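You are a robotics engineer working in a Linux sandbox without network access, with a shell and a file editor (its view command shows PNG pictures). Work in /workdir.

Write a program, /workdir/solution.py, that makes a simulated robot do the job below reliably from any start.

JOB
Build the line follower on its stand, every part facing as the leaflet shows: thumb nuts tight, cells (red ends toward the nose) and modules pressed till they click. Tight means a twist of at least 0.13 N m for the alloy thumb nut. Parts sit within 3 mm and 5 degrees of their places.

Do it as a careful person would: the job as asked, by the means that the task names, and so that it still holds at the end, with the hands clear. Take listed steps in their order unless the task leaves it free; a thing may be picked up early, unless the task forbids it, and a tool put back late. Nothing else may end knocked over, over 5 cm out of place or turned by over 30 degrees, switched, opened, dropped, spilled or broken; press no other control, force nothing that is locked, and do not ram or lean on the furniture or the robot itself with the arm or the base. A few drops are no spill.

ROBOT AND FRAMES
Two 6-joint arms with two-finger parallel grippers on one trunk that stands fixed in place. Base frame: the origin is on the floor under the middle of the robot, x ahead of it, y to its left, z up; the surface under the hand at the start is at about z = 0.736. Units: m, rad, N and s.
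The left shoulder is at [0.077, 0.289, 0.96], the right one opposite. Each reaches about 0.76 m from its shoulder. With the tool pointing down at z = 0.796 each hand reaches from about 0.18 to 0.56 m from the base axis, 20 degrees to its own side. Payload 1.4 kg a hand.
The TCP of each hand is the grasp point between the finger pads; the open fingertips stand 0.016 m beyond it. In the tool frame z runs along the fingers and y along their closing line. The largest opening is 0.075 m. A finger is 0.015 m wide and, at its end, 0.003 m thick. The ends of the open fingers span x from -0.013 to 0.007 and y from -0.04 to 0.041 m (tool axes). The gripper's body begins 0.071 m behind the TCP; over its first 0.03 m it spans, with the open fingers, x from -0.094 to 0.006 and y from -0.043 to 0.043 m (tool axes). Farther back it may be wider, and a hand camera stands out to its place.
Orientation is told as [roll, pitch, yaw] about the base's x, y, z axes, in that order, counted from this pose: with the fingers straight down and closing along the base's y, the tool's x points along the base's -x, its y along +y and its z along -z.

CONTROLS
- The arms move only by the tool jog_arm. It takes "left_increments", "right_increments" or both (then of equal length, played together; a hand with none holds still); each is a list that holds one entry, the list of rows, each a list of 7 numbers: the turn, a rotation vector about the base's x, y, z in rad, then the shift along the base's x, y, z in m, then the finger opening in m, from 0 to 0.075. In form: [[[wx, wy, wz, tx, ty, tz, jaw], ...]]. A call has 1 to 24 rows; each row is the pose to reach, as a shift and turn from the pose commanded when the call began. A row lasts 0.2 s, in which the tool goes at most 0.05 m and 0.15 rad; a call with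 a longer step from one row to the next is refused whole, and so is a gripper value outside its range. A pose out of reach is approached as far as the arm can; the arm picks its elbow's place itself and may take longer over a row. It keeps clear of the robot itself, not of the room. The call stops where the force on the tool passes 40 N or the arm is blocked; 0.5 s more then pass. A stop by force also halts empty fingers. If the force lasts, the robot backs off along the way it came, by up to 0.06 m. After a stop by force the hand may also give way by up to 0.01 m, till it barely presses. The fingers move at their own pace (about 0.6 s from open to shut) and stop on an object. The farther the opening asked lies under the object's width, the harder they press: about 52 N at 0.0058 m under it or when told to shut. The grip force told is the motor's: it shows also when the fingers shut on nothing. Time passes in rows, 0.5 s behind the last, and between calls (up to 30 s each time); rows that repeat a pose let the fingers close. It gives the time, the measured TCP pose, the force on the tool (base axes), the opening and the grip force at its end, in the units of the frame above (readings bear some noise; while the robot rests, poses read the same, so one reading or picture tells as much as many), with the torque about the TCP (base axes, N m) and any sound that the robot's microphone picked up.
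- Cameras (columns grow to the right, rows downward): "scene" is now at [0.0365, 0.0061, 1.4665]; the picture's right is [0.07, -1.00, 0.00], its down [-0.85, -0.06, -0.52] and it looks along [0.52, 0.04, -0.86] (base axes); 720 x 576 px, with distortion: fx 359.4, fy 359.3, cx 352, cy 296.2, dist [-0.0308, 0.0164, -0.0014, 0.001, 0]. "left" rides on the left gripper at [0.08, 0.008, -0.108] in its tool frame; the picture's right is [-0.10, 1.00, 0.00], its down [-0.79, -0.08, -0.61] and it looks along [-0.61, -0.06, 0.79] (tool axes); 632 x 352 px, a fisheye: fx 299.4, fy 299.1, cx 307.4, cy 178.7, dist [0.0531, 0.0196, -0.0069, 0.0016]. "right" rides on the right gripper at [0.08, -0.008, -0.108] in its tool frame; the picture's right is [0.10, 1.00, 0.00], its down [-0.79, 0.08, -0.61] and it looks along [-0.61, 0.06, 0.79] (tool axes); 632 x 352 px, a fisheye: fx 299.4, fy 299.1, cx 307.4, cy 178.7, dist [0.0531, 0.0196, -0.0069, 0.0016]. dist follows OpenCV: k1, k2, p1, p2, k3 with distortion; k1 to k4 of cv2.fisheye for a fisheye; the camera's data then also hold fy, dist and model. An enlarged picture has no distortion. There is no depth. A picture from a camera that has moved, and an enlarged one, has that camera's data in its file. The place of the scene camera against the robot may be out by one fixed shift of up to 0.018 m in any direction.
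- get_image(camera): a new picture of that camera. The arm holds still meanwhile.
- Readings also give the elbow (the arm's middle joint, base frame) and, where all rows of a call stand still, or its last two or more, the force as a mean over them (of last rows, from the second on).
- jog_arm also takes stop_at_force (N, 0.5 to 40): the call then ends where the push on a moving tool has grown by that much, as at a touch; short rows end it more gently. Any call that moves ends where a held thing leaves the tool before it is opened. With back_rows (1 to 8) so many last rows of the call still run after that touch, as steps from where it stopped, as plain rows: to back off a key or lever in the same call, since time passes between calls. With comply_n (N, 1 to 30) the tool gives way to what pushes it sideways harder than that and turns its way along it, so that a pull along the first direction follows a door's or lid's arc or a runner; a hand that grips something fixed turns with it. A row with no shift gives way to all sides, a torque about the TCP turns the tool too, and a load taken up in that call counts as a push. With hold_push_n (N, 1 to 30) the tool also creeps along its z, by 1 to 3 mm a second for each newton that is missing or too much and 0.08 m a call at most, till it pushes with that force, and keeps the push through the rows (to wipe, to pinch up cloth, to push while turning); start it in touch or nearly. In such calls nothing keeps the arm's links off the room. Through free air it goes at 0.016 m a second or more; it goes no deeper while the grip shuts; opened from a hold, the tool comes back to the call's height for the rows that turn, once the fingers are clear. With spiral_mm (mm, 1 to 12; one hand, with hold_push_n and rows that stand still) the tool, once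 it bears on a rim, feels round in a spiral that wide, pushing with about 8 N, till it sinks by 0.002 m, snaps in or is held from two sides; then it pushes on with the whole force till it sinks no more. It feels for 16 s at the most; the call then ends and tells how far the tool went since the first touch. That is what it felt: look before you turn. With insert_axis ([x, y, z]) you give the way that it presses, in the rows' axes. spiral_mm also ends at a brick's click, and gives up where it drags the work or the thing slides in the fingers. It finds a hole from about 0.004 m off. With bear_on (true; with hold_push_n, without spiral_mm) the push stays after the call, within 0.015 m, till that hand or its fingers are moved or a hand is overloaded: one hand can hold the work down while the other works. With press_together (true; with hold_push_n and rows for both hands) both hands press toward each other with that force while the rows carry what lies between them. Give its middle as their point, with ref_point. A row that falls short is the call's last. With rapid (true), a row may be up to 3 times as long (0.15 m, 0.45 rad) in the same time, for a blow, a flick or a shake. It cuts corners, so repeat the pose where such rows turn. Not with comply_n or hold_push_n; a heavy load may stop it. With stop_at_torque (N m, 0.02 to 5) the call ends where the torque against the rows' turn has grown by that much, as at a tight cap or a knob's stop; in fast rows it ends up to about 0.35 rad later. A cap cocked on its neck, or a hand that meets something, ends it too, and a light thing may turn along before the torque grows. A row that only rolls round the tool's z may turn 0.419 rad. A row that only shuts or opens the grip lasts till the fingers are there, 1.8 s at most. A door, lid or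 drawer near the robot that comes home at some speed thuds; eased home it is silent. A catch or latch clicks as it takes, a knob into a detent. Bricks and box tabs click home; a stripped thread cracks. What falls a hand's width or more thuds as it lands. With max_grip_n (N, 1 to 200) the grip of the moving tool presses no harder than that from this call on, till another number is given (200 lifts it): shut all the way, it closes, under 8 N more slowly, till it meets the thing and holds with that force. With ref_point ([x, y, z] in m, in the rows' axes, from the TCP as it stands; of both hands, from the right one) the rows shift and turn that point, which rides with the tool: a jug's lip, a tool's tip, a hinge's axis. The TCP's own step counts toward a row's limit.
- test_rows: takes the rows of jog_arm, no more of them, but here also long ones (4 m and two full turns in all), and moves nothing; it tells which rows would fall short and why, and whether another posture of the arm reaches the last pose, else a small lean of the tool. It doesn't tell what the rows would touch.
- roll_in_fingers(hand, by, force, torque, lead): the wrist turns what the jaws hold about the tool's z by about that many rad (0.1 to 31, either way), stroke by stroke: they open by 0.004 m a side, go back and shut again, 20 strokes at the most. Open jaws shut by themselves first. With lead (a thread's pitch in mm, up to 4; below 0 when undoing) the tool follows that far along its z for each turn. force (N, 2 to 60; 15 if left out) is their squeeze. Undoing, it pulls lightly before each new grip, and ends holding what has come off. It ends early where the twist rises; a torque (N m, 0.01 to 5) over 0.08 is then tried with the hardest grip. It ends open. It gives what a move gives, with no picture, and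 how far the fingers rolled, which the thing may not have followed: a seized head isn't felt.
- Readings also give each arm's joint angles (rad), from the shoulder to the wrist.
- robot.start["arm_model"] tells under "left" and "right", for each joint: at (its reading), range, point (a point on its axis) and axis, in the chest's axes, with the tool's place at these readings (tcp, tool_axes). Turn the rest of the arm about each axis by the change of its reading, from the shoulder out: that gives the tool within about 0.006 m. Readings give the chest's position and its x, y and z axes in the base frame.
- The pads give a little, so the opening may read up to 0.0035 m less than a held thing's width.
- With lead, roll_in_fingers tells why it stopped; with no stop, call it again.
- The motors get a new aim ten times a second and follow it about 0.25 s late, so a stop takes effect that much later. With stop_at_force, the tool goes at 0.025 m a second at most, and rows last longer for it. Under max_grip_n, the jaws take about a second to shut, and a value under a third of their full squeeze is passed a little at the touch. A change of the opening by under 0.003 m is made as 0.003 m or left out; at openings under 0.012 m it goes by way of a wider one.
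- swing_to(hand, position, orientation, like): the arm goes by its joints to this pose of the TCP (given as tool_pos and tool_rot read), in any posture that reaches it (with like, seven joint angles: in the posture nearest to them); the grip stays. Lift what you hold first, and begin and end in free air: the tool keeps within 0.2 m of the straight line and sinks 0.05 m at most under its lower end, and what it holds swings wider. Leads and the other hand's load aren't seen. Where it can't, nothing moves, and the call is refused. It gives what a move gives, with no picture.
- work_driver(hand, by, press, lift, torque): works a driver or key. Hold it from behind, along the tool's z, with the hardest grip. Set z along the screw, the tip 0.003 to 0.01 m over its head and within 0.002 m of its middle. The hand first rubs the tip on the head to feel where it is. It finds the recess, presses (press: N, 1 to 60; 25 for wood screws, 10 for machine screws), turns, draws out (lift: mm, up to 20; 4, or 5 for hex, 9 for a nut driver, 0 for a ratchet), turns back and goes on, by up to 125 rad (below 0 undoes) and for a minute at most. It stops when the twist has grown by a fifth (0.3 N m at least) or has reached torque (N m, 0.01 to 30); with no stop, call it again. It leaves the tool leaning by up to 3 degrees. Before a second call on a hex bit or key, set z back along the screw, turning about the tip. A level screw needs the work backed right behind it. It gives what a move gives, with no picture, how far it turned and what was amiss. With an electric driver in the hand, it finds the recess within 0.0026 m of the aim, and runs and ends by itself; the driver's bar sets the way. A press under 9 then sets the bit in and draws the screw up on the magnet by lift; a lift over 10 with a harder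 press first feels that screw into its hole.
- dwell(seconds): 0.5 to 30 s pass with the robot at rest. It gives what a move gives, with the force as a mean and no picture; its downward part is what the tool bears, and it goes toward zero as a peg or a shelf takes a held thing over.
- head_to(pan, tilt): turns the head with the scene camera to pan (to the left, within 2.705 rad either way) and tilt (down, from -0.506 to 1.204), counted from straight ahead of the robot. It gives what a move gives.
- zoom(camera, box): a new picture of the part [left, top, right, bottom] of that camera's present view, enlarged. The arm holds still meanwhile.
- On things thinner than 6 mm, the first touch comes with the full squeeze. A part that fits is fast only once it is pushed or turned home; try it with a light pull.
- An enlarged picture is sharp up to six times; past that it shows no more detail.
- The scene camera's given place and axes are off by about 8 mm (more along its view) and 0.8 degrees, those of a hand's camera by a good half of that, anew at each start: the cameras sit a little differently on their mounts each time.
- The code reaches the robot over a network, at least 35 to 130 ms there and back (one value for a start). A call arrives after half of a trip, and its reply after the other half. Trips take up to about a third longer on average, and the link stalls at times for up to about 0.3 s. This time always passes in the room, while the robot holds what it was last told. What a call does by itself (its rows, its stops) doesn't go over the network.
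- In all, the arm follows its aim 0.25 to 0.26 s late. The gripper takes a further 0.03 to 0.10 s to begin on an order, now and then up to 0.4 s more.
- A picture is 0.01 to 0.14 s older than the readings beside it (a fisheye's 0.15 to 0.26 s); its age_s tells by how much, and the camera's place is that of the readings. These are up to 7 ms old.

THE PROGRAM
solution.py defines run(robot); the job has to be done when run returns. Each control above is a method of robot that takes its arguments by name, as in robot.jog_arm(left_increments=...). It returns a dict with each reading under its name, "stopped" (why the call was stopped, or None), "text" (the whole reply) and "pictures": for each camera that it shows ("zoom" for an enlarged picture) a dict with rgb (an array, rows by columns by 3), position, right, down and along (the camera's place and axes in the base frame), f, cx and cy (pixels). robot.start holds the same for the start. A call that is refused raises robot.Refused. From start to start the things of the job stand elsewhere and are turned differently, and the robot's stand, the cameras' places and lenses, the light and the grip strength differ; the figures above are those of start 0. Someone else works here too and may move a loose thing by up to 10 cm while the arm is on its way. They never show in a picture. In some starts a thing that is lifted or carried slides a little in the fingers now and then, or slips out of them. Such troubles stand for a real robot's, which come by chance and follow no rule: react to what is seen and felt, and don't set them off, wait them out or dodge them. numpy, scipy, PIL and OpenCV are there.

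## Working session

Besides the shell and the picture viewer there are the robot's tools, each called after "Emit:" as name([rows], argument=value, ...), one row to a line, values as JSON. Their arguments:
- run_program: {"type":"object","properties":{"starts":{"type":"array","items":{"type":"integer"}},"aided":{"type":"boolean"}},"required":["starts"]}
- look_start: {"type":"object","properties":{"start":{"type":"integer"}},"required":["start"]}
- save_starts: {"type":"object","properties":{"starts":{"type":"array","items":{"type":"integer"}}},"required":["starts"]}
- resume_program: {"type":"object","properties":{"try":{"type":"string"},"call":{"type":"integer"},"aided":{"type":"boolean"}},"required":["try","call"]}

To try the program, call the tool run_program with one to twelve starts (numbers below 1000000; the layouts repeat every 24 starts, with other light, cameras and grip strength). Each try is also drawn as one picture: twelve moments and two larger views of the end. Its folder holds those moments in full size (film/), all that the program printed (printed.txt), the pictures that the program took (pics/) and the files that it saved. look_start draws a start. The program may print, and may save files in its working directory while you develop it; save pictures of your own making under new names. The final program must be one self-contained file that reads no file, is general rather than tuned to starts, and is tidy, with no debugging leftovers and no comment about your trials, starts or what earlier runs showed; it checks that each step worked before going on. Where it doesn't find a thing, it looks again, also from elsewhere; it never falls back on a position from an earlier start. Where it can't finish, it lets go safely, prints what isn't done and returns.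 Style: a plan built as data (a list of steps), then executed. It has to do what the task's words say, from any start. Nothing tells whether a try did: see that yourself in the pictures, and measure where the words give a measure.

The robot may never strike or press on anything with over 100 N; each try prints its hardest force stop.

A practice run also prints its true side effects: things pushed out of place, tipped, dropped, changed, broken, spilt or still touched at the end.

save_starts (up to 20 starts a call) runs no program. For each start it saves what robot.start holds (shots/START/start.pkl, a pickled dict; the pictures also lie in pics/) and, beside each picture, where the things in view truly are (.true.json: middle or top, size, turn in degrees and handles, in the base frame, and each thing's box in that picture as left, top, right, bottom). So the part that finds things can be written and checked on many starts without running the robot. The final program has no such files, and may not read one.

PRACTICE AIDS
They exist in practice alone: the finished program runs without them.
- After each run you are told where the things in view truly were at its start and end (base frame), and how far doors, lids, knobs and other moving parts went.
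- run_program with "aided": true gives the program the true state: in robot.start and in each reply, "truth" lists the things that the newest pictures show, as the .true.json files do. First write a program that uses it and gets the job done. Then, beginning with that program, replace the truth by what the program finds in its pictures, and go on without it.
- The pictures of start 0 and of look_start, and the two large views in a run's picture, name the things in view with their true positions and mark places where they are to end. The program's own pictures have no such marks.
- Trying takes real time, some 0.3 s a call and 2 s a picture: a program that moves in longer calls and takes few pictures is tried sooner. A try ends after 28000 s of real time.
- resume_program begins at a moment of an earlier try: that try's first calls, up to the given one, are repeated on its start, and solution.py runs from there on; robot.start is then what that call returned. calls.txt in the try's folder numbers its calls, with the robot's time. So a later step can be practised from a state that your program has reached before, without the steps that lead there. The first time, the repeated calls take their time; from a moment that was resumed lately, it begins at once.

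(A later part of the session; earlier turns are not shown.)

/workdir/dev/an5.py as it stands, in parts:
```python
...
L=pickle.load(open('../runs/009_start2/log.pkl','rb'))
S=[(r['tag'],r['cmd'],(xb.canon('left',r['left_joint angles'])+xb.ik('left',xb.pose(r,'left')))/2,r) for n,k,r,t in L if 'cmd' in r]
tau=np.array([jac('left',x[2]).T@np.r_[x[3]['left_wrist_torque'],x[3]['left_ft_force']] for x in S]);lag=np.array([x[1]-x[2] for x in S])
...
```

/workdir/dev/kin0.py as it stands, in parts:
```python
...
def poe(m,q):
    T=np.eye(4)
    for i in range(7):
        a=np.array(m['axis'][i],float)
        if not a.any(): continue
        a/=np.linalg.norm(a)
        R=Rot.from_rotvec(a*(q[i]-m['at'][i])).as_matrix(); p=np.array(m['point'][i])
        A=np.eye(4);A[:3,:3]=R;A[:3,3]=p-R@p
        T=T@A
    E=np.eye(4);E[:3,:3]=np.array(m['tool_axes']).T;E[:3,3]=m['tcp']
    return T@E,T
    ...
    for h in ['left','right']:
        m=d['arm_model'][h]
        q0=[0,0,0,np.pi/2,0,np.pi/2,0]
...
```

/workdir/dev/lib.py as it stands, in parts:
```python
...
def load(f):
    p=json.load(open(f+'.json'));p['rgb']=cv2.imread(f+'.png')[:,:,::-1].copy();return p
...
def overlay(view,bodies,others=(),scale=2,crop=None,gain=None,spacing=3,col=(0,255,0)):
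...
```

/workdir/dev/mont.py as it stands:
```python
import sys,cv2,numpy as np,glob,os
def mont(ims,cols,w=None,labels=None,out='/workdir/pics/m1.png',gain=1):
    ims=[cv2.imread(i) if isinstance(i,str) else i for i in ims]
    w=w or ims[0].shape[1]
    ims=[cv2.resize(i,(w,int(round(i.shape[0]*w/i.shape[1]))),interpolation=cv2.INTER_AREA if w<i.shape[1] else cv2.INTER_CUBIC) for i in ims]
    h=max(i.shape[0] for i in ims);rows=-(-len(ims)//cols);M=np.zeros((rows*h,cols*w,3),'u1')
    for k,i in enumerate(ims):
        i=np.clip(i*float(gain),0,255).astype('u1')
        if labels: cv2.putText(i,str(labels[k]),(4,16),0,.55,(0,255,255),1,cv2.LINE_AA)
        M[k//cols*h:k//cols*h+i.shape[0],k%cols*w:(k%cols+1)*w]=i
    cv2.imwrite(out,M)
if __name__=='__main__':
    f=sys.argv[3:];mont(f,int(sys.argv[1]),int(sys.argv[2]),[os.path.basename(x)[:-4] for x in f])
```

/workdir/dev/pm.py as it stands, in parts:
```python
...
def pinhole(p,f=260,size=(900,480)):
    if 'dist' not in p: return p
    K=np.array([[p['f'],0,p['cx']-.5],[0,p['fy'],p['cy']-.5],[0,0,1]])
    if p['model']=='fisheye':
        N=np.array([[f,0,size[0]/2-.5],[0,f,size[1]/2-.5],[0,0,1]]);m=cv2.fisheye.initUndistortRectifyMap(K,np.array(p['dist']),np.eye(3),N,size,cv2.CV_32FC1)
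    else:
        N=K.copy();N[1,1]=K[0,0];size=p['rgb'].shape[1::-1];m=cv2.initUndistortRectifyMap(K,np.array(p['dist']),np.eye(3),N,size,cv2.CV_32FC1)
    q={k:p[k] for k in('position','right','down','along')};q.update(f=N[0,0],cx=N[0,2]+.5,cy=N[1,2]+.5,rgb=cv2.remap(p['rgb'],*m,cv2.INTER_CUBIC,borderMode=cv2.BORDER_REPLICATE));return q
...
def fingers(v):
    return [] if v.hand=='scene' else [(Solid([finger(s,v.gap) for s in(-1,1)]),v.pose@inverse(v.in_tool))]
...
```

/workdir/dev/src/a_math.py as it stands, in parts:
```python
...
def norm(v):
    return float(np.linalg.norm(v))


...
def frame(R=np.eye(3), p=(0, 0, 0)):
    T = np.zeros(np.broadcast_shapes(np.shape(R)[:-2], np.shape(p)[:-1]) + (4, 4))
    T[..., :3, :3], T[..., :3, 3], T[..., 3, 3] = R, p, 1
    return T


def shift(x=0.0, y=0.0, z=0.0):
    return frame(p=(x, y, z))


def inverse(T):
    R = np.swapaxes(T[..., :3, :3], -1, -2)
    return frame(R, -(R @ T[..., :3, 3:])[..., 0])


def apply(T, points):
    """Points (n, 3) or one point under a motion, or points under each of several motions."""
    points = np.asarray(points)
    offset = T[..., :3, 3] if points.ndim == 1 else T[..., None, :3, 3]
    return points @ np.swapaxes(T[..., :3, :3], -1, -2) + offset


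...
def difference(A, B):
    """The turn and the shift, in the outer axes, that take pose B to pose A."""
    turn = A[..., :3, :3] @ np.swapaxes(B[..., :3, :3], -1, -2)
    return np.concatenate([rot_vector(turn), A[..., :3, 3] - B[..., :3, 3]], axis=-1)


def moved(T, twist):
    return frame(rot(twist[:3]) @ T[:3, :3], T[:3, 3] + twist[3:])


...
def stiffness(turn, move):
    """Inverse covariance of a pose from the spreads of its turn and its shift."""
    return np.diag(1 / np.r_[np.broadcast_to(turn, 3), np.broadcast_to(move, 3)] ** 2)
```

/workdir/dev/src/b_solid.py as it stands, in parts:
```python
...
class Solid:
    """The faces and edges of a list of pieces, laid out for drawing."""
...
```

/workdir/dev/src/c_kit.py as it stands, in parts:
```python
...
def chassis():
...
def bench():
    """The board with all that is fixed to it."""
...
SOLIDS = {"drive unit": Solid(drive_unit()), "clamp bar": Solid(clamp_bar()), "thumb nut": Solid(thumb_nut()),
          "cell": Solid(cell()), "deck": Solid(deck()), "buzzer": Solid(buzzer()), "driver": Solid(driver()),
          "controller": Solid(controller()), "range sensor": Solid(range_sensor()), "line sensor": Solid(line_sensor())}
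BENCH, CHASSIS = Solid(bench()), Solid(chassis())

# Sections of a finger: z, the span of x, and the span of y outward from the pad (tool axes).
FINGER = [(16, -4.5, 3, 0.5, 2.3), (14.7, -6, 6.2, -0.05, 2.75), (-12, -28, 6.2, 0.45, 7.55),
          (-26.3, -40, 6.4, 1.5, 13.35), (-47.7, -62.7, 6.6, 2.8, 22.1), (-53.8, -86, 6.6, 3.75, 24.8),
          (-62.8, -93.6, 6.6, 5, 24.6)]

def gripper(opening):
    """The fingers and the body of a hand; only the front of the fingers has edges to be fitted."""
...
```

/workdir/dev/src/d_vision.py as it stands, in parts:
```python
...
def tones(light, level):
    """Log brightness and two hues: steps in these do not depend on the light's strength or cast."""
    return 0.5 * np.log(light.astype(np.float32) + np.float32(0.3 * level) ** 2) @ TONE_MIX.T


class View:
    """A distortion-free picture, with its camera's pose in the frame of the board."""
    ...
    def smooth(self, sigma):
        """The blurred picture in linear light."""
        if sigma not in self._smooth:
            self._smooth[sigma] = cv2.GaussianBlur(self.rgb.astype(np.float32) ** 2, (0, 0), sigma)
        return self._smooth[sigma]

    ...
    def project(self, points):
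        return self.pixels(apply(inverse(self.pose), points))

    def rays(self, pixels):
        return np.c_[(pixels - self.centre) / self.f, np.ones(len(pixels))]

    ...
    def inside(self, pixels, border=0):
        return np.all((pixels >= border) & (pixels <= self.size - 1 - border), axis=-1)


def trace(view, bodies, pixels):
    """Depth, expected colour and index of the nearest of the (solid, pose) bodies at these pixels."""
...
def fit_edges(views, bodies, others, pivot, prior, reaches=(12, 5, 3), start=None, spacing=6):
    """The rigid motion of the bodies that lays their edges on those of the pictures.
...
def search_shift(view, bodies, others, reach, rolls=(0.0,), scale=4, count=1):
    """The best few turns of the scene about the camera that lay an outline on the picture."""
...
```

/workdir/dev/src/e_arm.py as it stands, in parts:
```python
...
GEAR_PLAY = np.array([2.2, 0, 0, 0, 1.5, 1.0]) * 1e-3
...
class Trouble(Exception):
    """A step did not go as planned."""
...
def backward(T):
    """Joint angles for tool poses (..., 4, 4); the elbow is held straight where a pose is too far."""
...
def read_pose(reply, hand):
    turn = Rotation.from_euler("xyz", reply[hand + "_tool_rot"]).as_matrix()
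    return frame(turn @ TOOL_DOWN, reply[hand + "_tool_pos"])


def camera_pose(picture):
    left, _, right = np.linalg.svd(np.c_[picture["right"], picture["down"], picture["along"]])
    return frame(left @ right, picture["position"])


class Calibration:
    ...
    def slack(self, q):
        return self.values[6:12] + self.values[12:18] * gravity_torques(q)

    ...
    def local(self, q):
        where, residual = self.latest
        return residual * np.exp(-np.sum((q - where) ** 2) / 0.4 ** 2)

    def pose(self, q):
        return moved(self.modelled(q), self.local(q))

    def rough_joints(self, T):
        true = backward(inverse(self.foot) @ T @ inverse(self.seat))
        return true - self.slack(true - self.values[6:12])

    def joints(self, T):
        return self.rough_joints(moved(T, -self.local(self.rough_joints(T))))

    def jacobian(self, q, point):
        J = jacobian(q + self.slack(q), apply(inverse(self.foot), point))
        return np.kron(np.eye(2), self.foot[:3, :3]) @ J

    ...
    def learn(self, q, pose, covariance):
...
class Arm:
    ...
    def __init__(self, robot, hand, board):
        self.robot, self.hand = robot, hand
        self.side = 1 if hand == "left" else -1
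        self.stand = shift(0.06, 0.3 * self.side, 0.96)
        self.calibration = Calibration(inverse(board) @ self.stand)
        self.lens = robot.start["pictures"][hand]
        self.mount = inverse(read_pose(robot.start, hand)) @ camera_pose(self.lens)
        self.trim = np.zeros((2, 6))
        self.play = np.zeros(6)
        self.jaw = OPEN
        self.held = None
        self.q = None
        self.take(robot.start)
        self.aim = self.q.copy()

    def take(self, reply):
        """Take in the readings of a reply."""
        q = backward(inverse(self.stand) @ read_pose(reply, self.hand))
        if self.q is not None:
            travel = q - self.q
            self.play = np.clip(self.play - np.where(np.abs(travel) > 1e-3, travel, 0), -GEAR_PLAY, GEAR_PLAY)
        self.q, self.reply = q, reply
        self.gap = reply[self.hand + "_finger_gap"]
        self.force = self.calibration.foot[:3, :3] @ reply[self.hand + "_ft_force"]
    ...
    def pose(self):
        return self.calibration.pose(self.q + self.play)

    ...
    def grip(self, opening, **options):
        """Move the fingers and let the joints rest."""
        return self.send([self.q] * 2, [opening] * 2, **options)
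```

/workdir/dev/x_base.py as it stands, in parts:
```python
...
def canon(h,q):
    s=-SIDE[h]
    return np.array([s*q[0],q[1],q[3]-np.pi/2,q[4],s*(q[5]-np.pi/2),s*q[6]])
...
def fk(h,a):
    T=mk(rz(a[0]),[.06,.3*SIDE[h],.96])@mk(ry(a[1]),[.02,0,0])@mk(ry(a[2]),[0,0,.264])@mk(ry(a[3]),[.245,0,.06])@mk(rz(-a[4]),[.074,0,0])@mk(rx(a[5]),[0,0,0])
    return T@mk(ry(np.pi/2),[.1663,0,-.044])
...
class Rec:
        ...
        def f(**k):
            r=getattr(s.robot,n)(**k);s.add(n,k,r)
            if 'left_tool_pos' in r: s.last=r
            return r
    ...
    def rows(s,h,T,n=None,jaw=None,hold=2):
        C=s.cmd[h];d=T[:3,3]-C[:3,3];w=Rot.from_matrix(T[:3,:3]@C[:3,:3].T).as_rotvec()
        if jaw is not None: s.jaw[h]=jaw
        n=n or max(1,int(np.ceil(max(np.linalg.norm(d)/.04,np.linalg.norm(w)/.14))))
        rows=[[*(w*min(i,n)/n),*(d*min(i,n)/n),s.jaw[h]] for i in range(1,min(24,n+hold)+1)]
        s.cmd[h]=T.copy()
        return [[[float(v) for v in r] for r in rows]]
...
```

View /workdir/pics/m1.png

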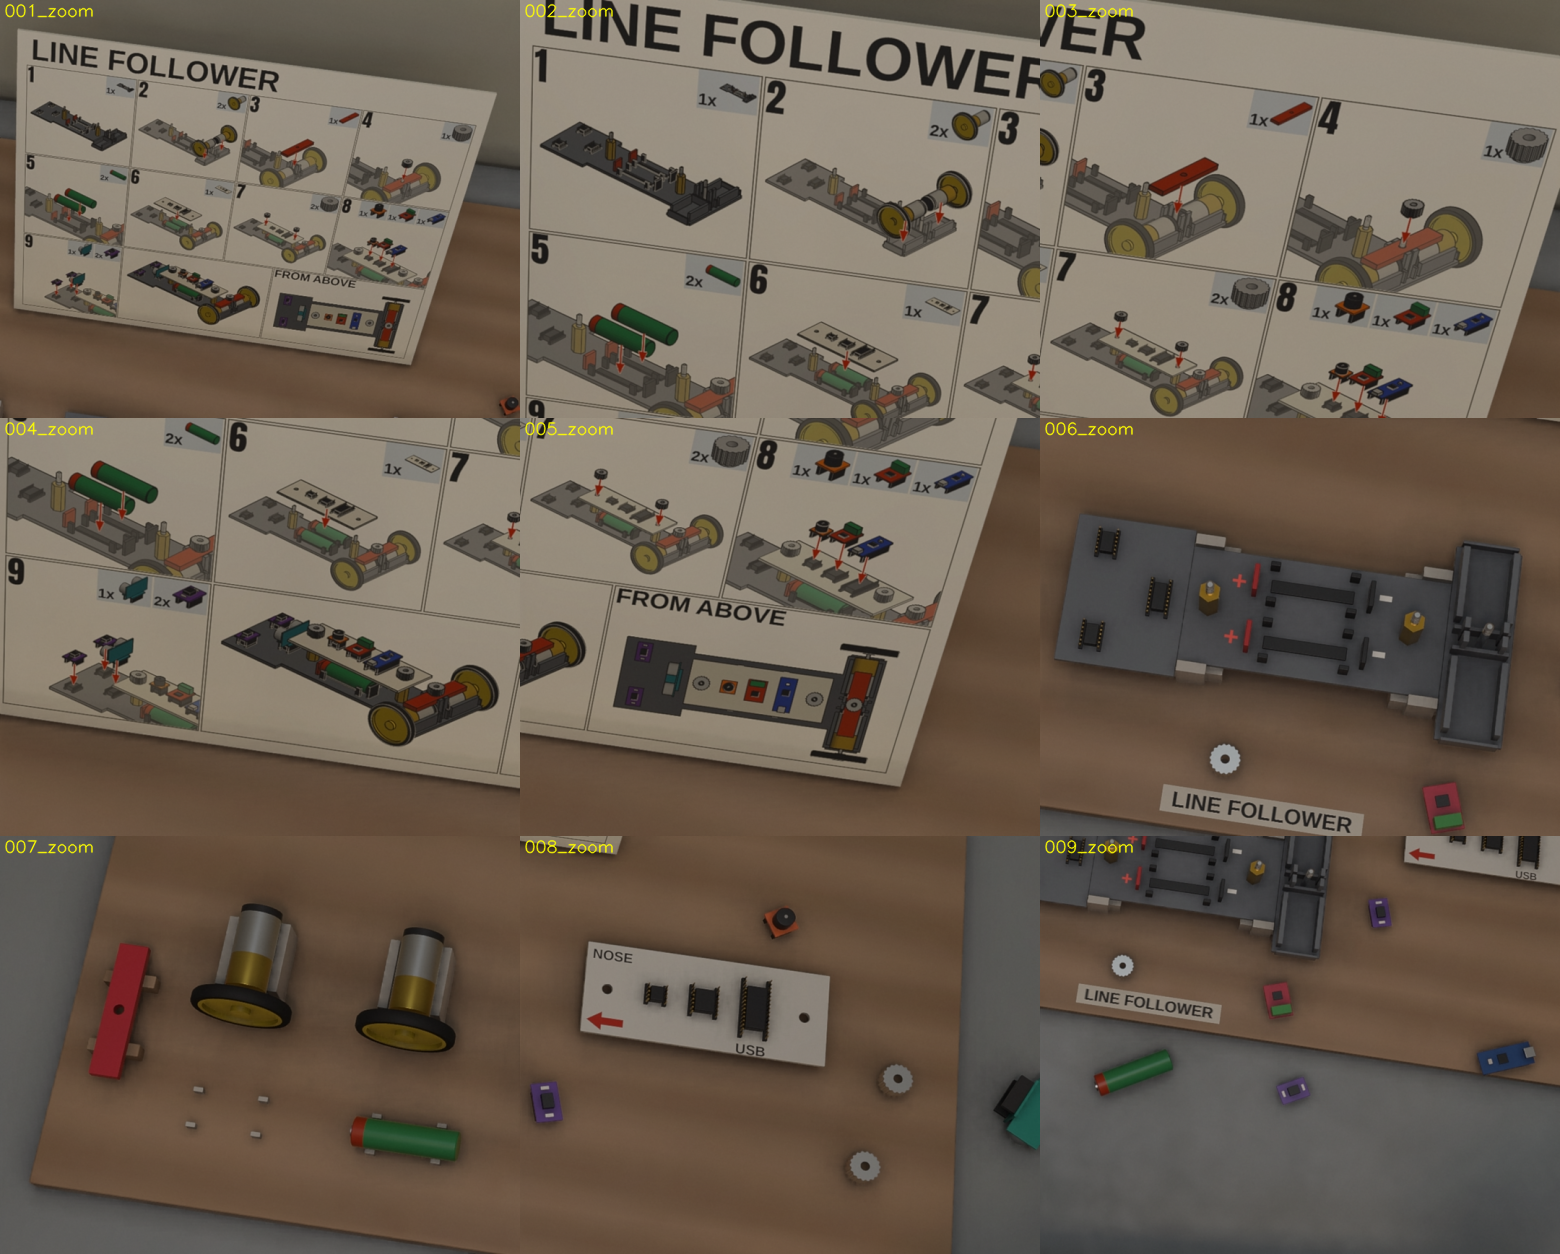

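```bash
cd /workdir/dev; python3 - <<'E'
from lib import *
L=pickle.load(open('../runs/006_start9/log.pkl','rb'))
last=None;n=0
for name,k,e,t in L:
    if 'left_tool_pos' in e: last=e
    if name=='zoom' and n<8:
        p=e['pictures']['zoom'];h=k['camera']
        if h=='scene':continue
        M=inverse(read_pose(last,h))@camera_pose(p);print(k,M[:3,2],M[:3,3],p['f'],p['cx'],p['cy'],p['age_s']);n+=1
print(L[0][2]['pictures']['left'])
E
grep -n "def pinhole" -A14 pm.py; cat t7.py | head -60
```

```text
{'camera': 'left', 'box': [np.float64(182.89875646161042), np.float64(84.68196440448), np.float64(435.6987564616104), np.float64(225.48196440448)]} [-0.608 -0.059  0.791] [ 0.079  0.01  -0.108] 690.7 310.6 376.1 0.219
{'camera': 'left', 'box': [np.float64(182.2740828098163), np.float64(79.39786130865875), np.float64(435.07408280981633), np.float64(220.19786130865876)]} [-0.609 -0.053  0.791] [ 0.078  0.01  -0.106] 688.4 312.3 389.6 0.214
{'camera': 'left', 'box': [np.float64(184.57036204998073), np.float64(78.22671802690087), np.float64(437.3703620499807), np.float64(219.02671802690088)]} [-0.609 -0.061  0.791] [ 0.079  0.01  -0.108] 687.7 305.8 392.8 0.21
{'camera': 'left', 'box': [np.float64(179.22902953530516), np.float64(81.73669105867597), np.float64(432.0290295353052), np.float64(222.53669105867598)]} [-0.609 -0.06   0.791] [ 0.079  0.009 -0.108] 689.3 320.8 383.8 0.231
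{'camera': 'left', 'box': [np.float64(177.55849130041432), np.float64(79.3175135489966), np.float64(430.35849130041436), np.float64(220.1175135489966)]} [-0.609 -0.058  0.791] [ 0.079  0.01  -0.107] 688.4 325.2 390.0 0.207
{'camera': 'left', 'box': [np.float64(183.0629375767439), np.float64(78.825158530609), np.float64(435.8629375767439), np.float64(219.625158530609)]} [-0.608 -0.06   0.792] [ 0.079  0.01  -0.108] 688.0 310.0 391.1 0.203
{'camera': 'left', 'box': [np.float64(181.9478771377483), np.float64(75.03544534246603), np.float64(434.74787713774833), np.float64(215.83544534246604)]} [-0.61  -0.061  0.79 ] [ 0.079  0.01  -0.108] 686.7 313.4 400.7 0.224
{'camera': 'left', 'box': [np.float64(183.2947028387965), np.float64(78.26770587252324), np.float64(436.0947028387965), np.float64(219.06770587252325)]} [-0.61  -0.061  0.79 ] [ 0.079  0.01  -0.108] 688.0 309.4 392.5 0.223
{'position': array([0.2  , 0.449, 1.1  ]), 'right': array([0.086, 0.996, 0.005]), 'down': array([ 0.788, -0.071,  0.611]), 'along': array([ 0.609, -0.049, -0.792]), 'f': 299.4, 'cx': 307.4, 'cy': 178.7, 'fy': 299.1, 'dist': array([ 0.053,  0.02 , -0.007,  0.002]), 'model': 'fisheye', 'age_s': 0.216}
91:def pinhole(p,f=260,size=(900,480)):
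92-    if 'dist' not in p: return p
93-    K=np.array([[p['f'],0,p['cx']-.5],[0,p['fy'],p['cy']-.5],[0,0,1]])
94-    if p['model']=='fisheye':
95-        N=np.array([[f,0,size[0]/2-.5],[0,f,size[1]/2-.5],[0,0,1]]);m=cv2.fisheye.initUndistortRectifyMap(K,np.array(p['dist']),np.eye(3),N,size,cv2.CV_32FC1)
96-    else:
97-        N=K.copy();N[1,1]=K[0,0];size=p['rgb'].shape[1::-1];m=cv2.initUndistortRectifyMap(K,np.array(p['dist']),np.eye(3),N,size,cv2.CV_32FC1)
98-    q={k:p[k] for k in('position','right','down','along')};q.update(f=N[0,0],cx=N[0,2]+.5,cy=N[1,2]+.5,rgb=cv2.remap(p['rgb'],*m,cv2.INTER_CUBIC,borderMode=cv2.BORDER_REPLICATE));return q
99-def loft(side,gap,a,b,**k):
100-    ring=lambda z,x0,x1,y0,y1:[(x,side*(y+gap/2),z) for x,y in((x0,y0),(x1,y0),(x1,y1),(x0,y1))]
101-    return Piece(np.array(ring(*a)+ring(*b))*MM,'finger',**k)
102-def grip(p,gap=75):
103-    S=[(p('z0',16),p('a0',-4),p('b0',3),p('i0',-.3),p('o0',1.5)),(p('zt',14.5),p('at',-6),p('bt',4.3),p('it',-.3),p('ot',2)),(p('z1',-11.7),p('a1',-26),p('b1',4.5),p('i1',0),p('o1',6.5)),(p('z2',-34),p('a2',-44),p('b2',5),p('i2',1.5),p('o2',16)),(p('z3',-48),p('a3',-62),p('b3',5),p('i3',2.5),p('o3',22)),(p('z5',-55),p('a5',-88),p('b5',5.5),p('i5',4),p('o5',25)),(p('z4',-62),p('a4',-92),p('b4',5.5),p('i4',4.5),p('o4',25))]
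104-    o=[loft(s,gap,a,b) for s in(-1,1) for a,b in zip(S,S[1:])]
105-    o+=[block(p('rx',-44),0,p('rw',78),p('rl',86),p('r0',-80),p('r1',-66),'finger'),rod('z',-44,0,p('mr',28.5),-125,p('r0',-80),'finger')]
from ba import *
import x_base as xb
L,B,V=run_views('006_start9');W=pickle.load(open('poses9w.pkl','rb'))
X=np.array([.2583,-.1379,.0055]);vs=[v for v in V if v.name in('401','406','411','416')]
PAR['rng'].update(px=4,bl=27,ph=20.5,cz=20.5,cy=13,cr=8,c0=-8.5)
S=solid('rng');G=[(Solid(room(PAR['kit'])),np.eye(4))];best=[]
for v in vs: v.pose=W[v.name][0]
for yaw in range(0,360,20):
  for a in(-25,0,25):
    for b in(-22,0,22):
        R=rot_z(yaw*DEG)@rot_y(b*DEG)@rot_x(a*DEG)@rot_y(-90*DEG);T=frame(R,X-R@[0,0,.0155])
        if abs(np.degrees(np.arccos(R[2,2]))-112)>6: continue
        f=fit_edges(vs,[(S,T)],G,X,stiffness(10*DEG,3*MM),(40,20),spacing=12);best.append((f.match,f.motion@T))
best.sort(key=lambda x:-x[0]);print([round(b[0],2) for b in best[:8]])
T=best[0][1];T=fit_edges(vs,[(S,T)],G,X,stiffness(10*DEG,3*MM),(20,10,6)).motion@T
items=[dict(view=v,pose=T,others=G,prior=stiffness(3*DEG,2*MM)) for v in vs]
bundle('rng',items,reaches=(14,10,8,6,4,3),sig=1.5,fixed=('t','pt','sh'));save_par()
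mont([overlay(it['view'],[(solid('rng'),it['pose'])],G,crop=True) for it in items],4,380)
```

```bash
cd /workdir/dev; python3 - <<'E'
from lib import *
import x_base as xb
L=pickle.load(open('../runs/006_start9/log.pkl','rb'))
for h,sd in(('left',1),('right',-1)):
  last=None;rows=[];prev=None
  for name,k,e,t in L:
    if 'left_tool_pos' in e: last=e;fresh=0
    if name=='zoom' and k['camera']==h:
        C=camera_pose(e['pictures']['zoom']);T=read_pose(last,h);J=xb.fk(h,xb.canon(h,last[h+'_joint angles']))
        rows.append((fresh,inverse(T)@C,inverse(J)@C,inverse(J)@T,None if not fresh else difference(C,prev)));fresh+=1;prev=C
  for f in(0,1):
    r=[x for x in rows if x[0]==f]
    if not r: continue
    for i,n in((1,'tool-cam'),(2,'joint-cam'),(3,'joint-tool')):
        d=difference(np.array([x[i] for x in r]),r[0][i]);print(h,f,len(r),n,d.std(0)*1e3,np.median(abs(d-np.median(d,0)),0)*1.48e3)
    if f: print('cam-cam',np.array([x[4] for x in r]).std(0)*1e3)
print(L[0][2]['arm_model']['left']['tcp'],L[0][2]['arm_model']['left']['tool_axes'],L[0][2]['left_tool_pos'],repr(L[0][2]['pictures']['left']['position'].tolist()),L[0][2]['pictures']['left']['right'].tolist())
E
```

```text
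left 0 30 tool-cam [1.3641 0.8923 0.8866 0.2166 0.1999 0.3856] [1.0761 0.9014 0.6834 0.1457 0.1529 0.1857]
left 0 30 joint-cam [1.5351 0.7423 1.0895 0.323  0.2307 0.4595] [0.7772 0.7765 0.7078 0.2246 0.2337 0.3138]
left 0 30 joint-tool [0.8706 0.8171 0.8455 0.2954 0.3062 0.31  ] [0.9756 0.804  1.0286 0.261  0.2887 0.2719]
right 0 50 tool-cam [0.715  0.8062 0.6214 0.1495 0.1492 0.1461] [0.5701 0.6852 0.7639 0.142  0.1216 0.1458]
right 0 50 joint-cam [0.9591 1.0915 1.0534 0.2559 0.2085 0.2925] [0.9223 1.2407 1.1993 0.3025 0.1606 0.2684]
right 0 50 joint-tool [1.0861 0.9474 1.101  0.2822 0.2417 0.2608] [0.9086 0.9275 1.2184 0.3025 0.2442 0.2038]
[0.2791, 0.4411, 0.0324] [[-0.9999, -0.0117, 0.0014], [-0.0117, 0.9999, 0.0061], [-0.0014, 0.0061, -1.0]] [0.279, 0.441, 0.9925] [0.2001, 0.4489, 1.1003] [0.0864, 0.9963, 0.0052]
```

```bash
cd /workdir/dev; python3 - <<'E'
from lib import *
L=pickle.load(open('../runs/007_start2/log.pkl','rb'))
n=0
for name,k,e,t in L:
    if 'left_tool_pos' in e: last=e
    if name in('zoom','get_image'):
        n+=1;h=k['camera'];p=list(e['pictures'].values())[0]
        if h!='scene': print(n,name,h,np.round(k.get('box',0)),p['f'],p['cx'],p['cy'],last[h+'_finger_gap'])
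E
sed -n 60,90p pm.py
```

```text
23 zoom left [110  40 510 352] 370.8 310.4 283.8 0.075
24 zoom left [220  70 400 250] 986.4 306.2 384.4 0.075
25 zoom left [110  40 510 352] 370.8 310.4 283.8 0.04
26 zoom left [220  70 400 250] 986.4 306.2 384.4 0.04
27 zoom left [110  40 510 352] 370.8 310.4 283.8 0.02
28 zoom left [220  70 400 250] 986.4 306.2 384.4 0.02
29 zoom left [110  40 510 352] 370.8 310.4 283.8 0.0079
30 zoom left [220  70 400 250] 986.4 306.2 384.4 0.0079
31 zoom left [110  40 510 352] 370.8 310.4 283.8 0.0
32 zoom left [220  70 400 250] 986.4 306.2 384.4 0.0
33 zoom left [  0   0 632 352] 147.3 315.8 315.8 0.0
34 zoom right [110  40 510 352] 370.8 310.4 283.8 0.075
35 zoom right [220  70 400 250] 986.4 306.2 384.4 0.075
36 zoom right [110  40 510 352] 370.8 310.4 283.8 0.04
37 zoom right [220  70 400 250] 986.4 306.2 384.4 0.04
38 zoom right [110  40 510 352] 370.8 310.4 283.8 0.02
39 zoom right [220  70 400 250] 986.4 306.2 384.4 0.02
40 zoom right [110  40 510 352] 370.8 310.4 283.8 0.0079
41 zoom right [220  70 400 250] 986.4 306.2 384.4 0.0079
42 zoom right [110  40 510 352] 370.8 310.4 283.8 0.0
43 zoom right [220  70 400 250] 986.4 306.2 384.4 0.0
44 zoom right [  0   0 632 352] 147.3 315.8 315.8 0.0
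    return [rod('x',0,0,p('r',9.1),p('a',-24.5),32.5,'green'),rod('x',0,0,p('r',9.1),p('b',-31.5),p('a',-24.5),'red'),rod('x',0,0,p('nr',3.5),p('c',-32.5),p('b',-31.5),'steel',sides=12)]
def bar(p):
    return [block(0,0,18,84,0,p('t',6),'red'),rod('z',0,0,p('hr',3.1),-.02,p('t',6)+.02,'bore',sides=12)]
def deck(p):
    z=p('t',2.5);o=[block(0,0,148,58,0,z,'white')]
    o+=[rod('z',s*p('hx',60),0,p('hr',3.1),-.02,z+.02,'bore',sides=12) for s in(-1,1)]
    o+=socket(p,p('x1',-30),0,z,11,13,'b')+socket(p,p('x2',-2),0,z,15,20,'d')+socket(p,p('x3',30),0,z,15,38,'c')
    ax,ay=p('ax',-70),p('ay',-21)
    o+=[prism('z',[(ax,ay),(ax+p('al',9),ay-p('aw',5)),(ax+p('al',9),ay+p('aw',5))],z,z+.05,'red'),block(ax+p('al',9)+p('sl',13)/2,ay,p('sl',13),p('sw',4),z,z+.05,'red')]
    return o
def drive(p):
    # origin on the axis at the motor's inner end, wheel toward -y
    r=p('r',12.5);a,b,c=p('a',-4),p('b',-30),p('c',-50);w0,w1=p('w0',-57),p('w1',-66)
    return [rod('y',0,0,p('r0',12),a,0,'black'),rod('y',0,0,r,b,a,'white'),rod('y',0,0,p('r1',12.5),c,b,'yellow'),rod('y',0,0,2,w0,c,'steel',sides=8,edges=False),
            rod('y',0,0,p('R',30),(w0+w1)/2,w0,'black',sides=36,taper=p('R2',28.6)/p('R',30)),rod('y',0,0,p('R',30),(w0+w1)/2,w1,'black',sides=36,taper=p('R2',28.6)/p('R',30)),rod('y',0,0,p('Ry',25),w1-.02,w0+.02,'yellow',sides=36)]
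def leaflet(p):
    a=p('lean',35)*DEG;y,z,H=p('ly',150),p('lz',0),p('lH',310);u=np.array([np.sin(a),np.cos(a)]);n=np.array([np.cos(a),-np.sin(a)])*2;o=np.array([y,z])
    return prism('x',[o,o+n,o+n+u*H,o+u*H],p('lx0',-210),p('lx1',210),'white')
def room(p):
    o=ground(p)+[leaflet(p)]
    for x in(p('d1',-317),p('d2',-217)):
        o+=[block(x+s*p('dx',16),p('dy',26),p('dw',6),p('dl',40),0,p('dh',29),'cream') for s in(-1,1)]+[block(x,p('dy',26),2*p('dx',16),p('dl',40),0,20,'cream')]
        o+=[block(x+s*p('px',20),p('py',-68)+k*p('pg',11),p('pw',6),p('pl',3),0,p('ph',6),'cream') for s in(-1,1) for k in(-1,1)]
    o+=[block(p('bx',-394),p('by',-18.6)+s*p('bg',22),p('bw',32),p('bl',8),0,12,'wood') for s in(-1,1)]
    o.append(block(p('tx',0),p('ty',-120),p('tw',118),p('tl',16),0,.3,'white'))
    return o
def placed(pieces,T): return [Piece(apply(T,q.corners),q.colour,q.round,q.edges) for q in pieces]
def kit(p):
    o=room(p)+chassis(PAR['chassis'])+placed(deck(PAR['deck']),shift(p('kx',271.2)*MM,p('ky',64)*MM,p('kz',12)*MM))+placed(bar(PAR['bar']),shift(p('bx',-394)*MM,p('by',-18.6)*MM,.012))
    for x in(p('d1',-317),p('d2',-217)): o+=placed(drive(PAR['drive']),shift(x*MM,p('my',51.6)*MM,p('mz',33)*MM))
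    return o
```

```bash
cd /workdir/dev; python3 - <<'E'
import re
s=open('src/e_arm.py').read()
s=s.replace('''        true = backward(inverse(self.foot) @ T @ inverse(self.seat))
        return true - self.slack(true - self.values[6:12])

    def joints(self, T):
        return self.rough_joints(moved(T, -self.local(self.rough_joints(T))))
''','''        true = backward(inverse(self.foot) @ T @ inverse(self.seat))
        return true - self.slack(true - self.slack(true - self.values[6:12]))

    def joints(self, T):
        q = self.rough_joints(T)
        for _ in range(2):
            q = self.rough_joints(moved(T, -self.local(q)))
        return q
''')
s=s.replace('''        self.lens = robot.start["pictures"][hand]
        self.mount = inverse(read_pose(robot.start, hand)) @ camera_pose(self.lens)
''','')
s=s.replace('''        self.held = None
        self.q = None
        self.take(robot.start)
        self.aim = self.q.copy()

    def take(self, reply):
        """Take in the readings of a reply."""
        q = backward(inverse(self.stand) @ read_pose(reply, self.hand))
        if self.q is not None:
            travel = q - self.q
            self.play = np.clip(self.play - np.where(np.abs(travel) > 1e-3, travel, 0), -GEAR_PLAY, GEAR_PLAY)
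        self.q, self.reply = q, reply
''','''        self.q = self.aim = backward(inverse(self.stand) @ read_pose(robot.start, hand))
        self.take(robot.start)

    def take_pose(self, reading):
        q = backward(inverse(self.stand) @ reading)
        travel = q - self.q
        self.play = np.clip(self.play - np.where(np.abs(travel) > 2.5e-3, travel, 0), -GEAR_PLAY, GEAR_PLAY)
        self.q = q

    def take(self, reply):
        """Take in the readings of a reply."""
        self.take_pose(read_pose(reply, self.hand))
        self.reply = reply
''')
open('src/e_arm.py','w').write(s)
s=open('src/c_kit.py').read()
s=s.replace('''BENCH, CHASSIS = Solid(bench()), Solid(chassis())
''','''BENCH, CHASSIS = Solid(bench()), Solid(chassis())

# The parts that wait on rests of the bench, and where the rests hold them.
RESTS = [("drive unit", shift(-0.2171, 0.0504, 0.0325)), ("drive unit", shift(-0.3171, 0.0504, 0.0325)),
         ("clamp bar", shift(-0.394, -0.020, 0.012)), ("deck", shift(0.2712, 0.065, 0.012))]
''')
open('src/c_kit.py','w').write(s)
E
cat > src/f_eye.py <<'E'
# ----------------------------------------------------------------------------
# Finding the board, and a hand with its camera
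# ----------------------------------------------------------------------------

def find_board(picture):
    """The pose of the board in the base frame, from a picture of the scene camera, and how well it fits."""
    camera = camera_pose(picture)
    ahead = frame(rot_z(-90 * DEG), (0.52, 0, 0.75))
    view = View(picture, inverse(ahead) @ camera)
    bodies = [(BENCH, np.eye(4)), (CHASSIS, np.eye(4))] + [(SOLIDS[kind], pose) for kind, pose in RESTS]
    pixels = view.project(np.mgrid[-0.5:0.5:45j, -0.2:0.38:26j, 0:0:1j].reshape(3, -1).T)
    depth, colour, owner = trace(view, bodies, pixels)
    points = apply(view.pose, view.rays(pixels) * depth[:, None])[owner >= 0]
    emphasis = np.array([0.35, 1, 1], np.float32)
    expected = tones(colour[owner >= 0] ** 2, 110) * emphasis
    expected -= expected.mean(0)
    image = tones(view.smooth(view.f / 200), view.level) * emphasis
    guesses = []
    for yaw in np.arange(-30, 31, 2.5) * DEG:
        places = np.mgrid[-0.3:0.3:41j, -0.15:0.15:21j, 0:0:1j].reshape(3, -1).T
        at = view.project(points @ rot_z(yaw).T + places[:, None]).astype(np.float32)
        shown = view.inside(at)[..., None]
        seen = cv2.remap(image, at, None, cv2.INTER_NEAREST)
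        seen = (seen - np.sum(seen * shown, axis=1, keepdims=True) / (shown.sum(1, keepdims=True) + 1)) * shown
        score = np.sum(seen * expected, axis=(1, 2)) / np.sqrt(np.sum(seen ** 2, axis=(1, 2)) + 1e-6)
        guesses.append((score.max(), frame(rot_z(yaw), places[score.argmax()])))
    prior = stiffness(np.array([1, 1, 5]) * DEG, 0.02)
    fits = []
    for _, guess in sorted(guesses, key=lambda item: -item[0])[:3]:
        fit = fit_edges([view], [(solid, guess @ pose) for solid, pose in bodies], [], guess[:3, 3], prior,
                        (0.03 * view.f, 0.015 * view.f, 5, 3))
        fits.append((fit.match, ahead @ fit.motion @ guess))
    match, board = max(fits, key=lambda item: item[0])
    return frame(rot_z(np.arctan2(board[1, 0], board[0, 0])), board[:3, 3]), match


def fit_fingers(view, opening, prior):
    """Correct the pose of a view, given in the tool's frame, by the fingers that it shows."""
    bodies = [(gripper(opening), np.eye(4))]
    scale = view.f / 500
    fits = [fit_edges([view], bodies, [], view.pose[:3, 3], prior, (16 * scale, 8 * scale, 4, 3), start, spacing=4)
            for start in [None] + [turn for _, turn in search_shift(view, bodies, [], 40 * scale, count=2)]]
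    return max(fits, key=lambda fit: fit.match)
E
cat > t8.py <<'E'
from pm import pinhole
import r1
from lib import *
ims=[];lab=[]
for s in sorted(int(x) for x in os.listdir('../shots')):
    p=pinhole(pickle.load(open(f'../shots/{s}/start.pkl','rb'))['pictures']['scene']);t=time.time()
    B,m=find_board(p)
    try: d=difference(B,r1.board(s))
    except IndexError: d=np.zeros(6)
    print(s,round(m,2),np.round(d[2]/DEG,1),np.round(d[3:]*1e3),round(time.time()-t,1),end=' | ')
E
python3 t8.py
```

```text
0 0.69 0.1 [-2. -3. 10.] 3.0 | 1 0.8 -0.9 [-23.   4. -16.] 2.9 | 2 0.7 0.4 [-16. -32. -20.] 3.0 | 3 0.63 -0.0 [-10.  -3.  -9.] 2.7 | 4 0.63 0.2 [15. 26. -9.] 2.6 | 5 0.66 -0.3 [ -2.  -0. -19.] 2.6 | 6 0.72 -0.9 [-8. 15. -7.] 2.6 | 7 0.65 -0.9 [  7. -20. -17.] 2.6 | 8 0.73 0.0 [ -6. -23.  -3.] 2.6 | 9 0.76 -0.1 [ 12.  14. -16.] 2.6 | 10 0.73 0.0 [ -5.  16. -10.] 2.7 | 11 0.77 -0.2 [  7.  20. -18.] 2.7 | 12 0.8 -0.2 [ 11. -23. -21.] 2.6 | 13 0.74 0.4 [-15.  13. -10.] 2.7 | 14 0.56 -0.3 [ -5. -23. -10.] 2.7 | 15 0.75 -0.9 [-16. -27.  -5.] 2.6 | 16 0.72 -0.1 [ -2. -25.  -3.] 2.7 | 17 0.7 -0.3 [-12.   9.   3.] 2.6 | 18 0.69 -0.0 [18.  1.  7.] 2.8 | 19 0.59 -0.1 [ 8.  2. -7.] 2.7 | 20 0.64 -0.4 [-21.  16. -18.] 2.7 | 21 0.71 0.0 [-11.  -8.  17.] 2.8 | 22 0.72 0.1 [  4.  -5. -16.] 2.7 | 23 0.73 0.1 [ 10. -11. -10.] 2.6 | 24 0.62 -0.0 [ 12.  18. -10.] 2.6 | 25 0.63 -0.0 [-18.   7. -15.] 2.7 | 26 0.71 -1.0 [-15.  -4.  -4.] 2.7 | 27 0.78 0.6 [14. -9. -3.] 2.6 | 28 0.66 0.4 [-1. 11. -6.] 2.6 | 29 0.64 0.0 [-12.  -6. -12.] 2.6 | 30 0.55 0.6 [-10.  -6. -26.] 2.7 | 31 0.61 0.5 [  0. -17.   3.] 2.8 | 48 0.45 -1.2 [ 5. -1.  8.] 2.7 | 49 0.75 0.2 [ -5.   5. -19.] 2.7 | 50 0.71 -0.3 [-15.  -0.  -6.] 2.7 | 51 0.74 0.2 [ -5. -13.   2.] 2.6 | 72 0.65 0.1 [-23.   2. -29.] 2.7 | 73 0.76 0.4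 [ 11. -19.   6.] 2.7 | 1000 0.72 0.2 [ 16. -16.  -1.] 2.8 | 1001 0.73 0.2 [-11. -12.  -0.] 2.8 | 
```

```bash
cd /workdir/dev; python3 - <<'E'
s=open('src/f_eye.py').read()
s=s.replace('''    ahead = frame(rot_z(-90 * DEG), (0.52, 0, 0.75))''','''    ahead = frame(rot_z(-90 * DEG), (0.52, 0, BOARD_HEIGHT))''')
s=s.replace('''    return frame(rot_z(np.arctan2(board[1, 0], board[0, 0])), board[:3, 3]), match''','''    return frame(rot_z(np.arctan2(board[1, 0], board[0, 0])), (*board[:2, 3], BOARD_HEIGHT)), match''')
s=s.replace('''def find_board(picture):''','''BOARD_HEIGHT = 0.75


def find_board(picture):''')
s+='''

class Hand(Arm):
    """An arm with its camera and with what it holds."""

    def __init__(self, robot, hand, board):
        super().__init__(robot, hand, board)
        lens = robot.start["pictures"][hand]
        self.focal = np.array([[lens["f"], 0, lens["cx"]], [0, lens["fy"], lens["cy"]], [0, 0, 1]])
        self.distortion = np.array(lens["dist"], float)
        self.frame_size = np.array(lens["rgb"].shape[1::-1])
        self.told_mount = inverse(read_pose(robot.start, hand)) @ camera_pose(lens)
        self.mount = self.told_mount
        self.held = None
        self.hold = np.eye(4)

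    @property
    def camera(self):
        return self.pose @ self.mount

    def picture(self, direction, half):
        """An enlarged picture round a direction of the camera, with this tangent of half its angle."""
        middle = direction[:2] / max(direction[2], 0.02)
        ends = cv2.fisheye.distortPoints(np.array([[middle - (half, 0), middle, middle + (half, 0)]]),
                                         self.focal, self.distortion)[0]
        box = np.clip([[ends[0, 0], ends[1, 1] - 10], [ends[2, 0], ends[1, 1] + 10]],
                      [(0, 0), (40, 20)], self.frame_size - [(40, 20), (0, 0)])
        picture = self.robot.zoom(camera=self.hand, box=box.ravel().tolist())["pictures"]["zoom"]
        self.take_pose(camera_pose(picture) @ inverse(self.told_mount))
        return picture

    def view(self, point, width):
        """A view of about this width round a point."""
        direction = apply(inverse(self.camera), point)
        picture = self.picture(direction, np.clip(width / 2 / direction[2], 0.2, 1.3))
        return View(picture, self.camera)

    def bodies(self, tool=None):
        tool = self.pose if tool is None else tool
        return [(gripper(self.gap), tool)] + ([(self.held.solid, tool @ self.hold)] if self.held else [])

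    def learn_mount(self):
        """Find where the camera sits on the hand from pictures of the fingers."""
        prior = stiffness(0.7 * DEG, 5 * MM)
        for opening, half in ((OPEN, 0.55), (0.02, 0.4)):
            if abs(self.gap - opening) > 0.002:
                self.grip(opening)
            picture = self.picture(apply(inverse(self.mount), np.array([0, 0, -0.008])), half)
            fit = fit_fingers(View(picture, self.mount), self.gap, prior)
            if fit.match < 0.4:
                raise Trouble(f"the {self.hand} camera does not show its fingers")
            self.mount, prior = inverse(fit.motion) @ self.mount, fit.certainty / 4

    def orient(self, view, landmarks, others):
        """Correct a view's pose, and the arm's calibration, by things whose places are known."""
        tool = self.pose
        pivot, others = tool[:3, 3], others + self.bodies()
        doubt = self.calibration.doubt(self.q + self.play)
        spread = np.sqrt(np.diag(doubt))
        reach = view.f * (norm(spread[:3]) + norm(spread[3:]) / view.pose[2, 3])
        prior = np.linalg.inv(4 * doubt)

        def fitted(start, first):
            start = np.eye(4) if start is None else start
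            return fit_edges([view], landmarks, [(solid, start @ pose) for solid, pose in others], pivot, prior,
                             (first, 0.45 * first, 4, 3)[first < 12:], start, spacing=8)

        fits = [fitted(None, np.clip(1.5 * reach, 10, 24))]
        if reach > 14 or fits[0].match < 0.55:
            rolls = np.linspace(-0.15, 0.15, 9) if reach > 0.05 * view.f else (-0.02, 0, 0.02)
            turns = search_shift(view, landmarks, others, np.clip(3 * reach, 40, 160), rolls, count=3)
            fits += [fitted(turn, 20) for _, turn in turns]
        fit = max(fits, key=lambda fit: fit.match)
        if fit.match > 0.45 and fit.support > 12:
            view.pose = inverse(fit.motion) @ view.pose
            others = others[:-len(self.bodies())] + self.bodies(view.pose @ inverse(self.mount))
            fit = fit_edges([view], landmarks, others, pivot, prior / 4, (3,), spacing=6)
            view.pose = inverse(fit.motion) @ view.pose
            self.calibration.learn(self.q + self.play, view.pose @ inverse(self.mount), 4 * np.linalg.inv(fit.certainty))
        return fit
'''
open('src/f_eye.py','w').write(s)
E
cat > t9.py <<'E'
from lib import *
L=pickle.load(open('../runs/007_start2/log.pkl','rb'))
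ims=[]
for h,ns in(('left',(23,27,28)),('right',(34,38,39))):
    m0=inverse(read_pose(L[0][2],h))@camera_pose(L[0][2]['pictures'][h]);m=m0;prior=stiffness(.7*DEG,5*MM)
    for n,g in zip(ns,(.075,.02,.02)):
        v=View(load(f'../runs/007_start2/pics/{n:03d}_zoom'),m);t=time.time();f=fit_fingers(v,g,prior);m=inverse(f.motion)@m;prior=f.certainty/4;v.pose=m
        print(h,n,round(f.match,2),difference(m,m0)*1e3,np.sqrt(np.diag(np.linalg.inv(f.certainty)))*1e3,time.time()-t);ims.append(overlay(v,[(gripper(g),np.eye(4))],scale=1))
mont(ims,3,480)
E
python3 t9.py
```

```text
left 23 0.25 [ -4.346  -0.745 -14.449   1.646   7.777  -0.444] [ 7.106 10.885  6.852  2.231  1.476  3.467] 0.07286834716796875
left 27 0.17 [ 21.3   -29.848 -31.598   8.99    8.422  -5.658] [1.369 4.202 2.261 0.506 0.163 0.338] 0.10242891311645508Traceback (most recent call last):
  File "/workdir/dev/t9.py", line 7, in <module>
    v=View(load(f'../runs/007_start2/pics/{n:03d}_zoom'),m);t=time.time();f=fit_fingers(v,g,prior);m=inverse(f.motion)@m;prior=f.certainty/4;v.pose=m
           ~~~~^^^^^^^^^^^^^^^^^^^^^^^^^^^^^^^^^^^^^^^^^
  File "/workdir/dev/lib.py", line 6, in load
    p=json.load(open(f+'.json'));p['rgb']=cv2.imread(f+'.png')[:,:,::-1].copy();return p
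                ~~~~^^^^^^^^^^^
FileNotFoundError: [Errno 2] No such file or directory: '../runs/007_start2/pics/028_zoom.json'
```

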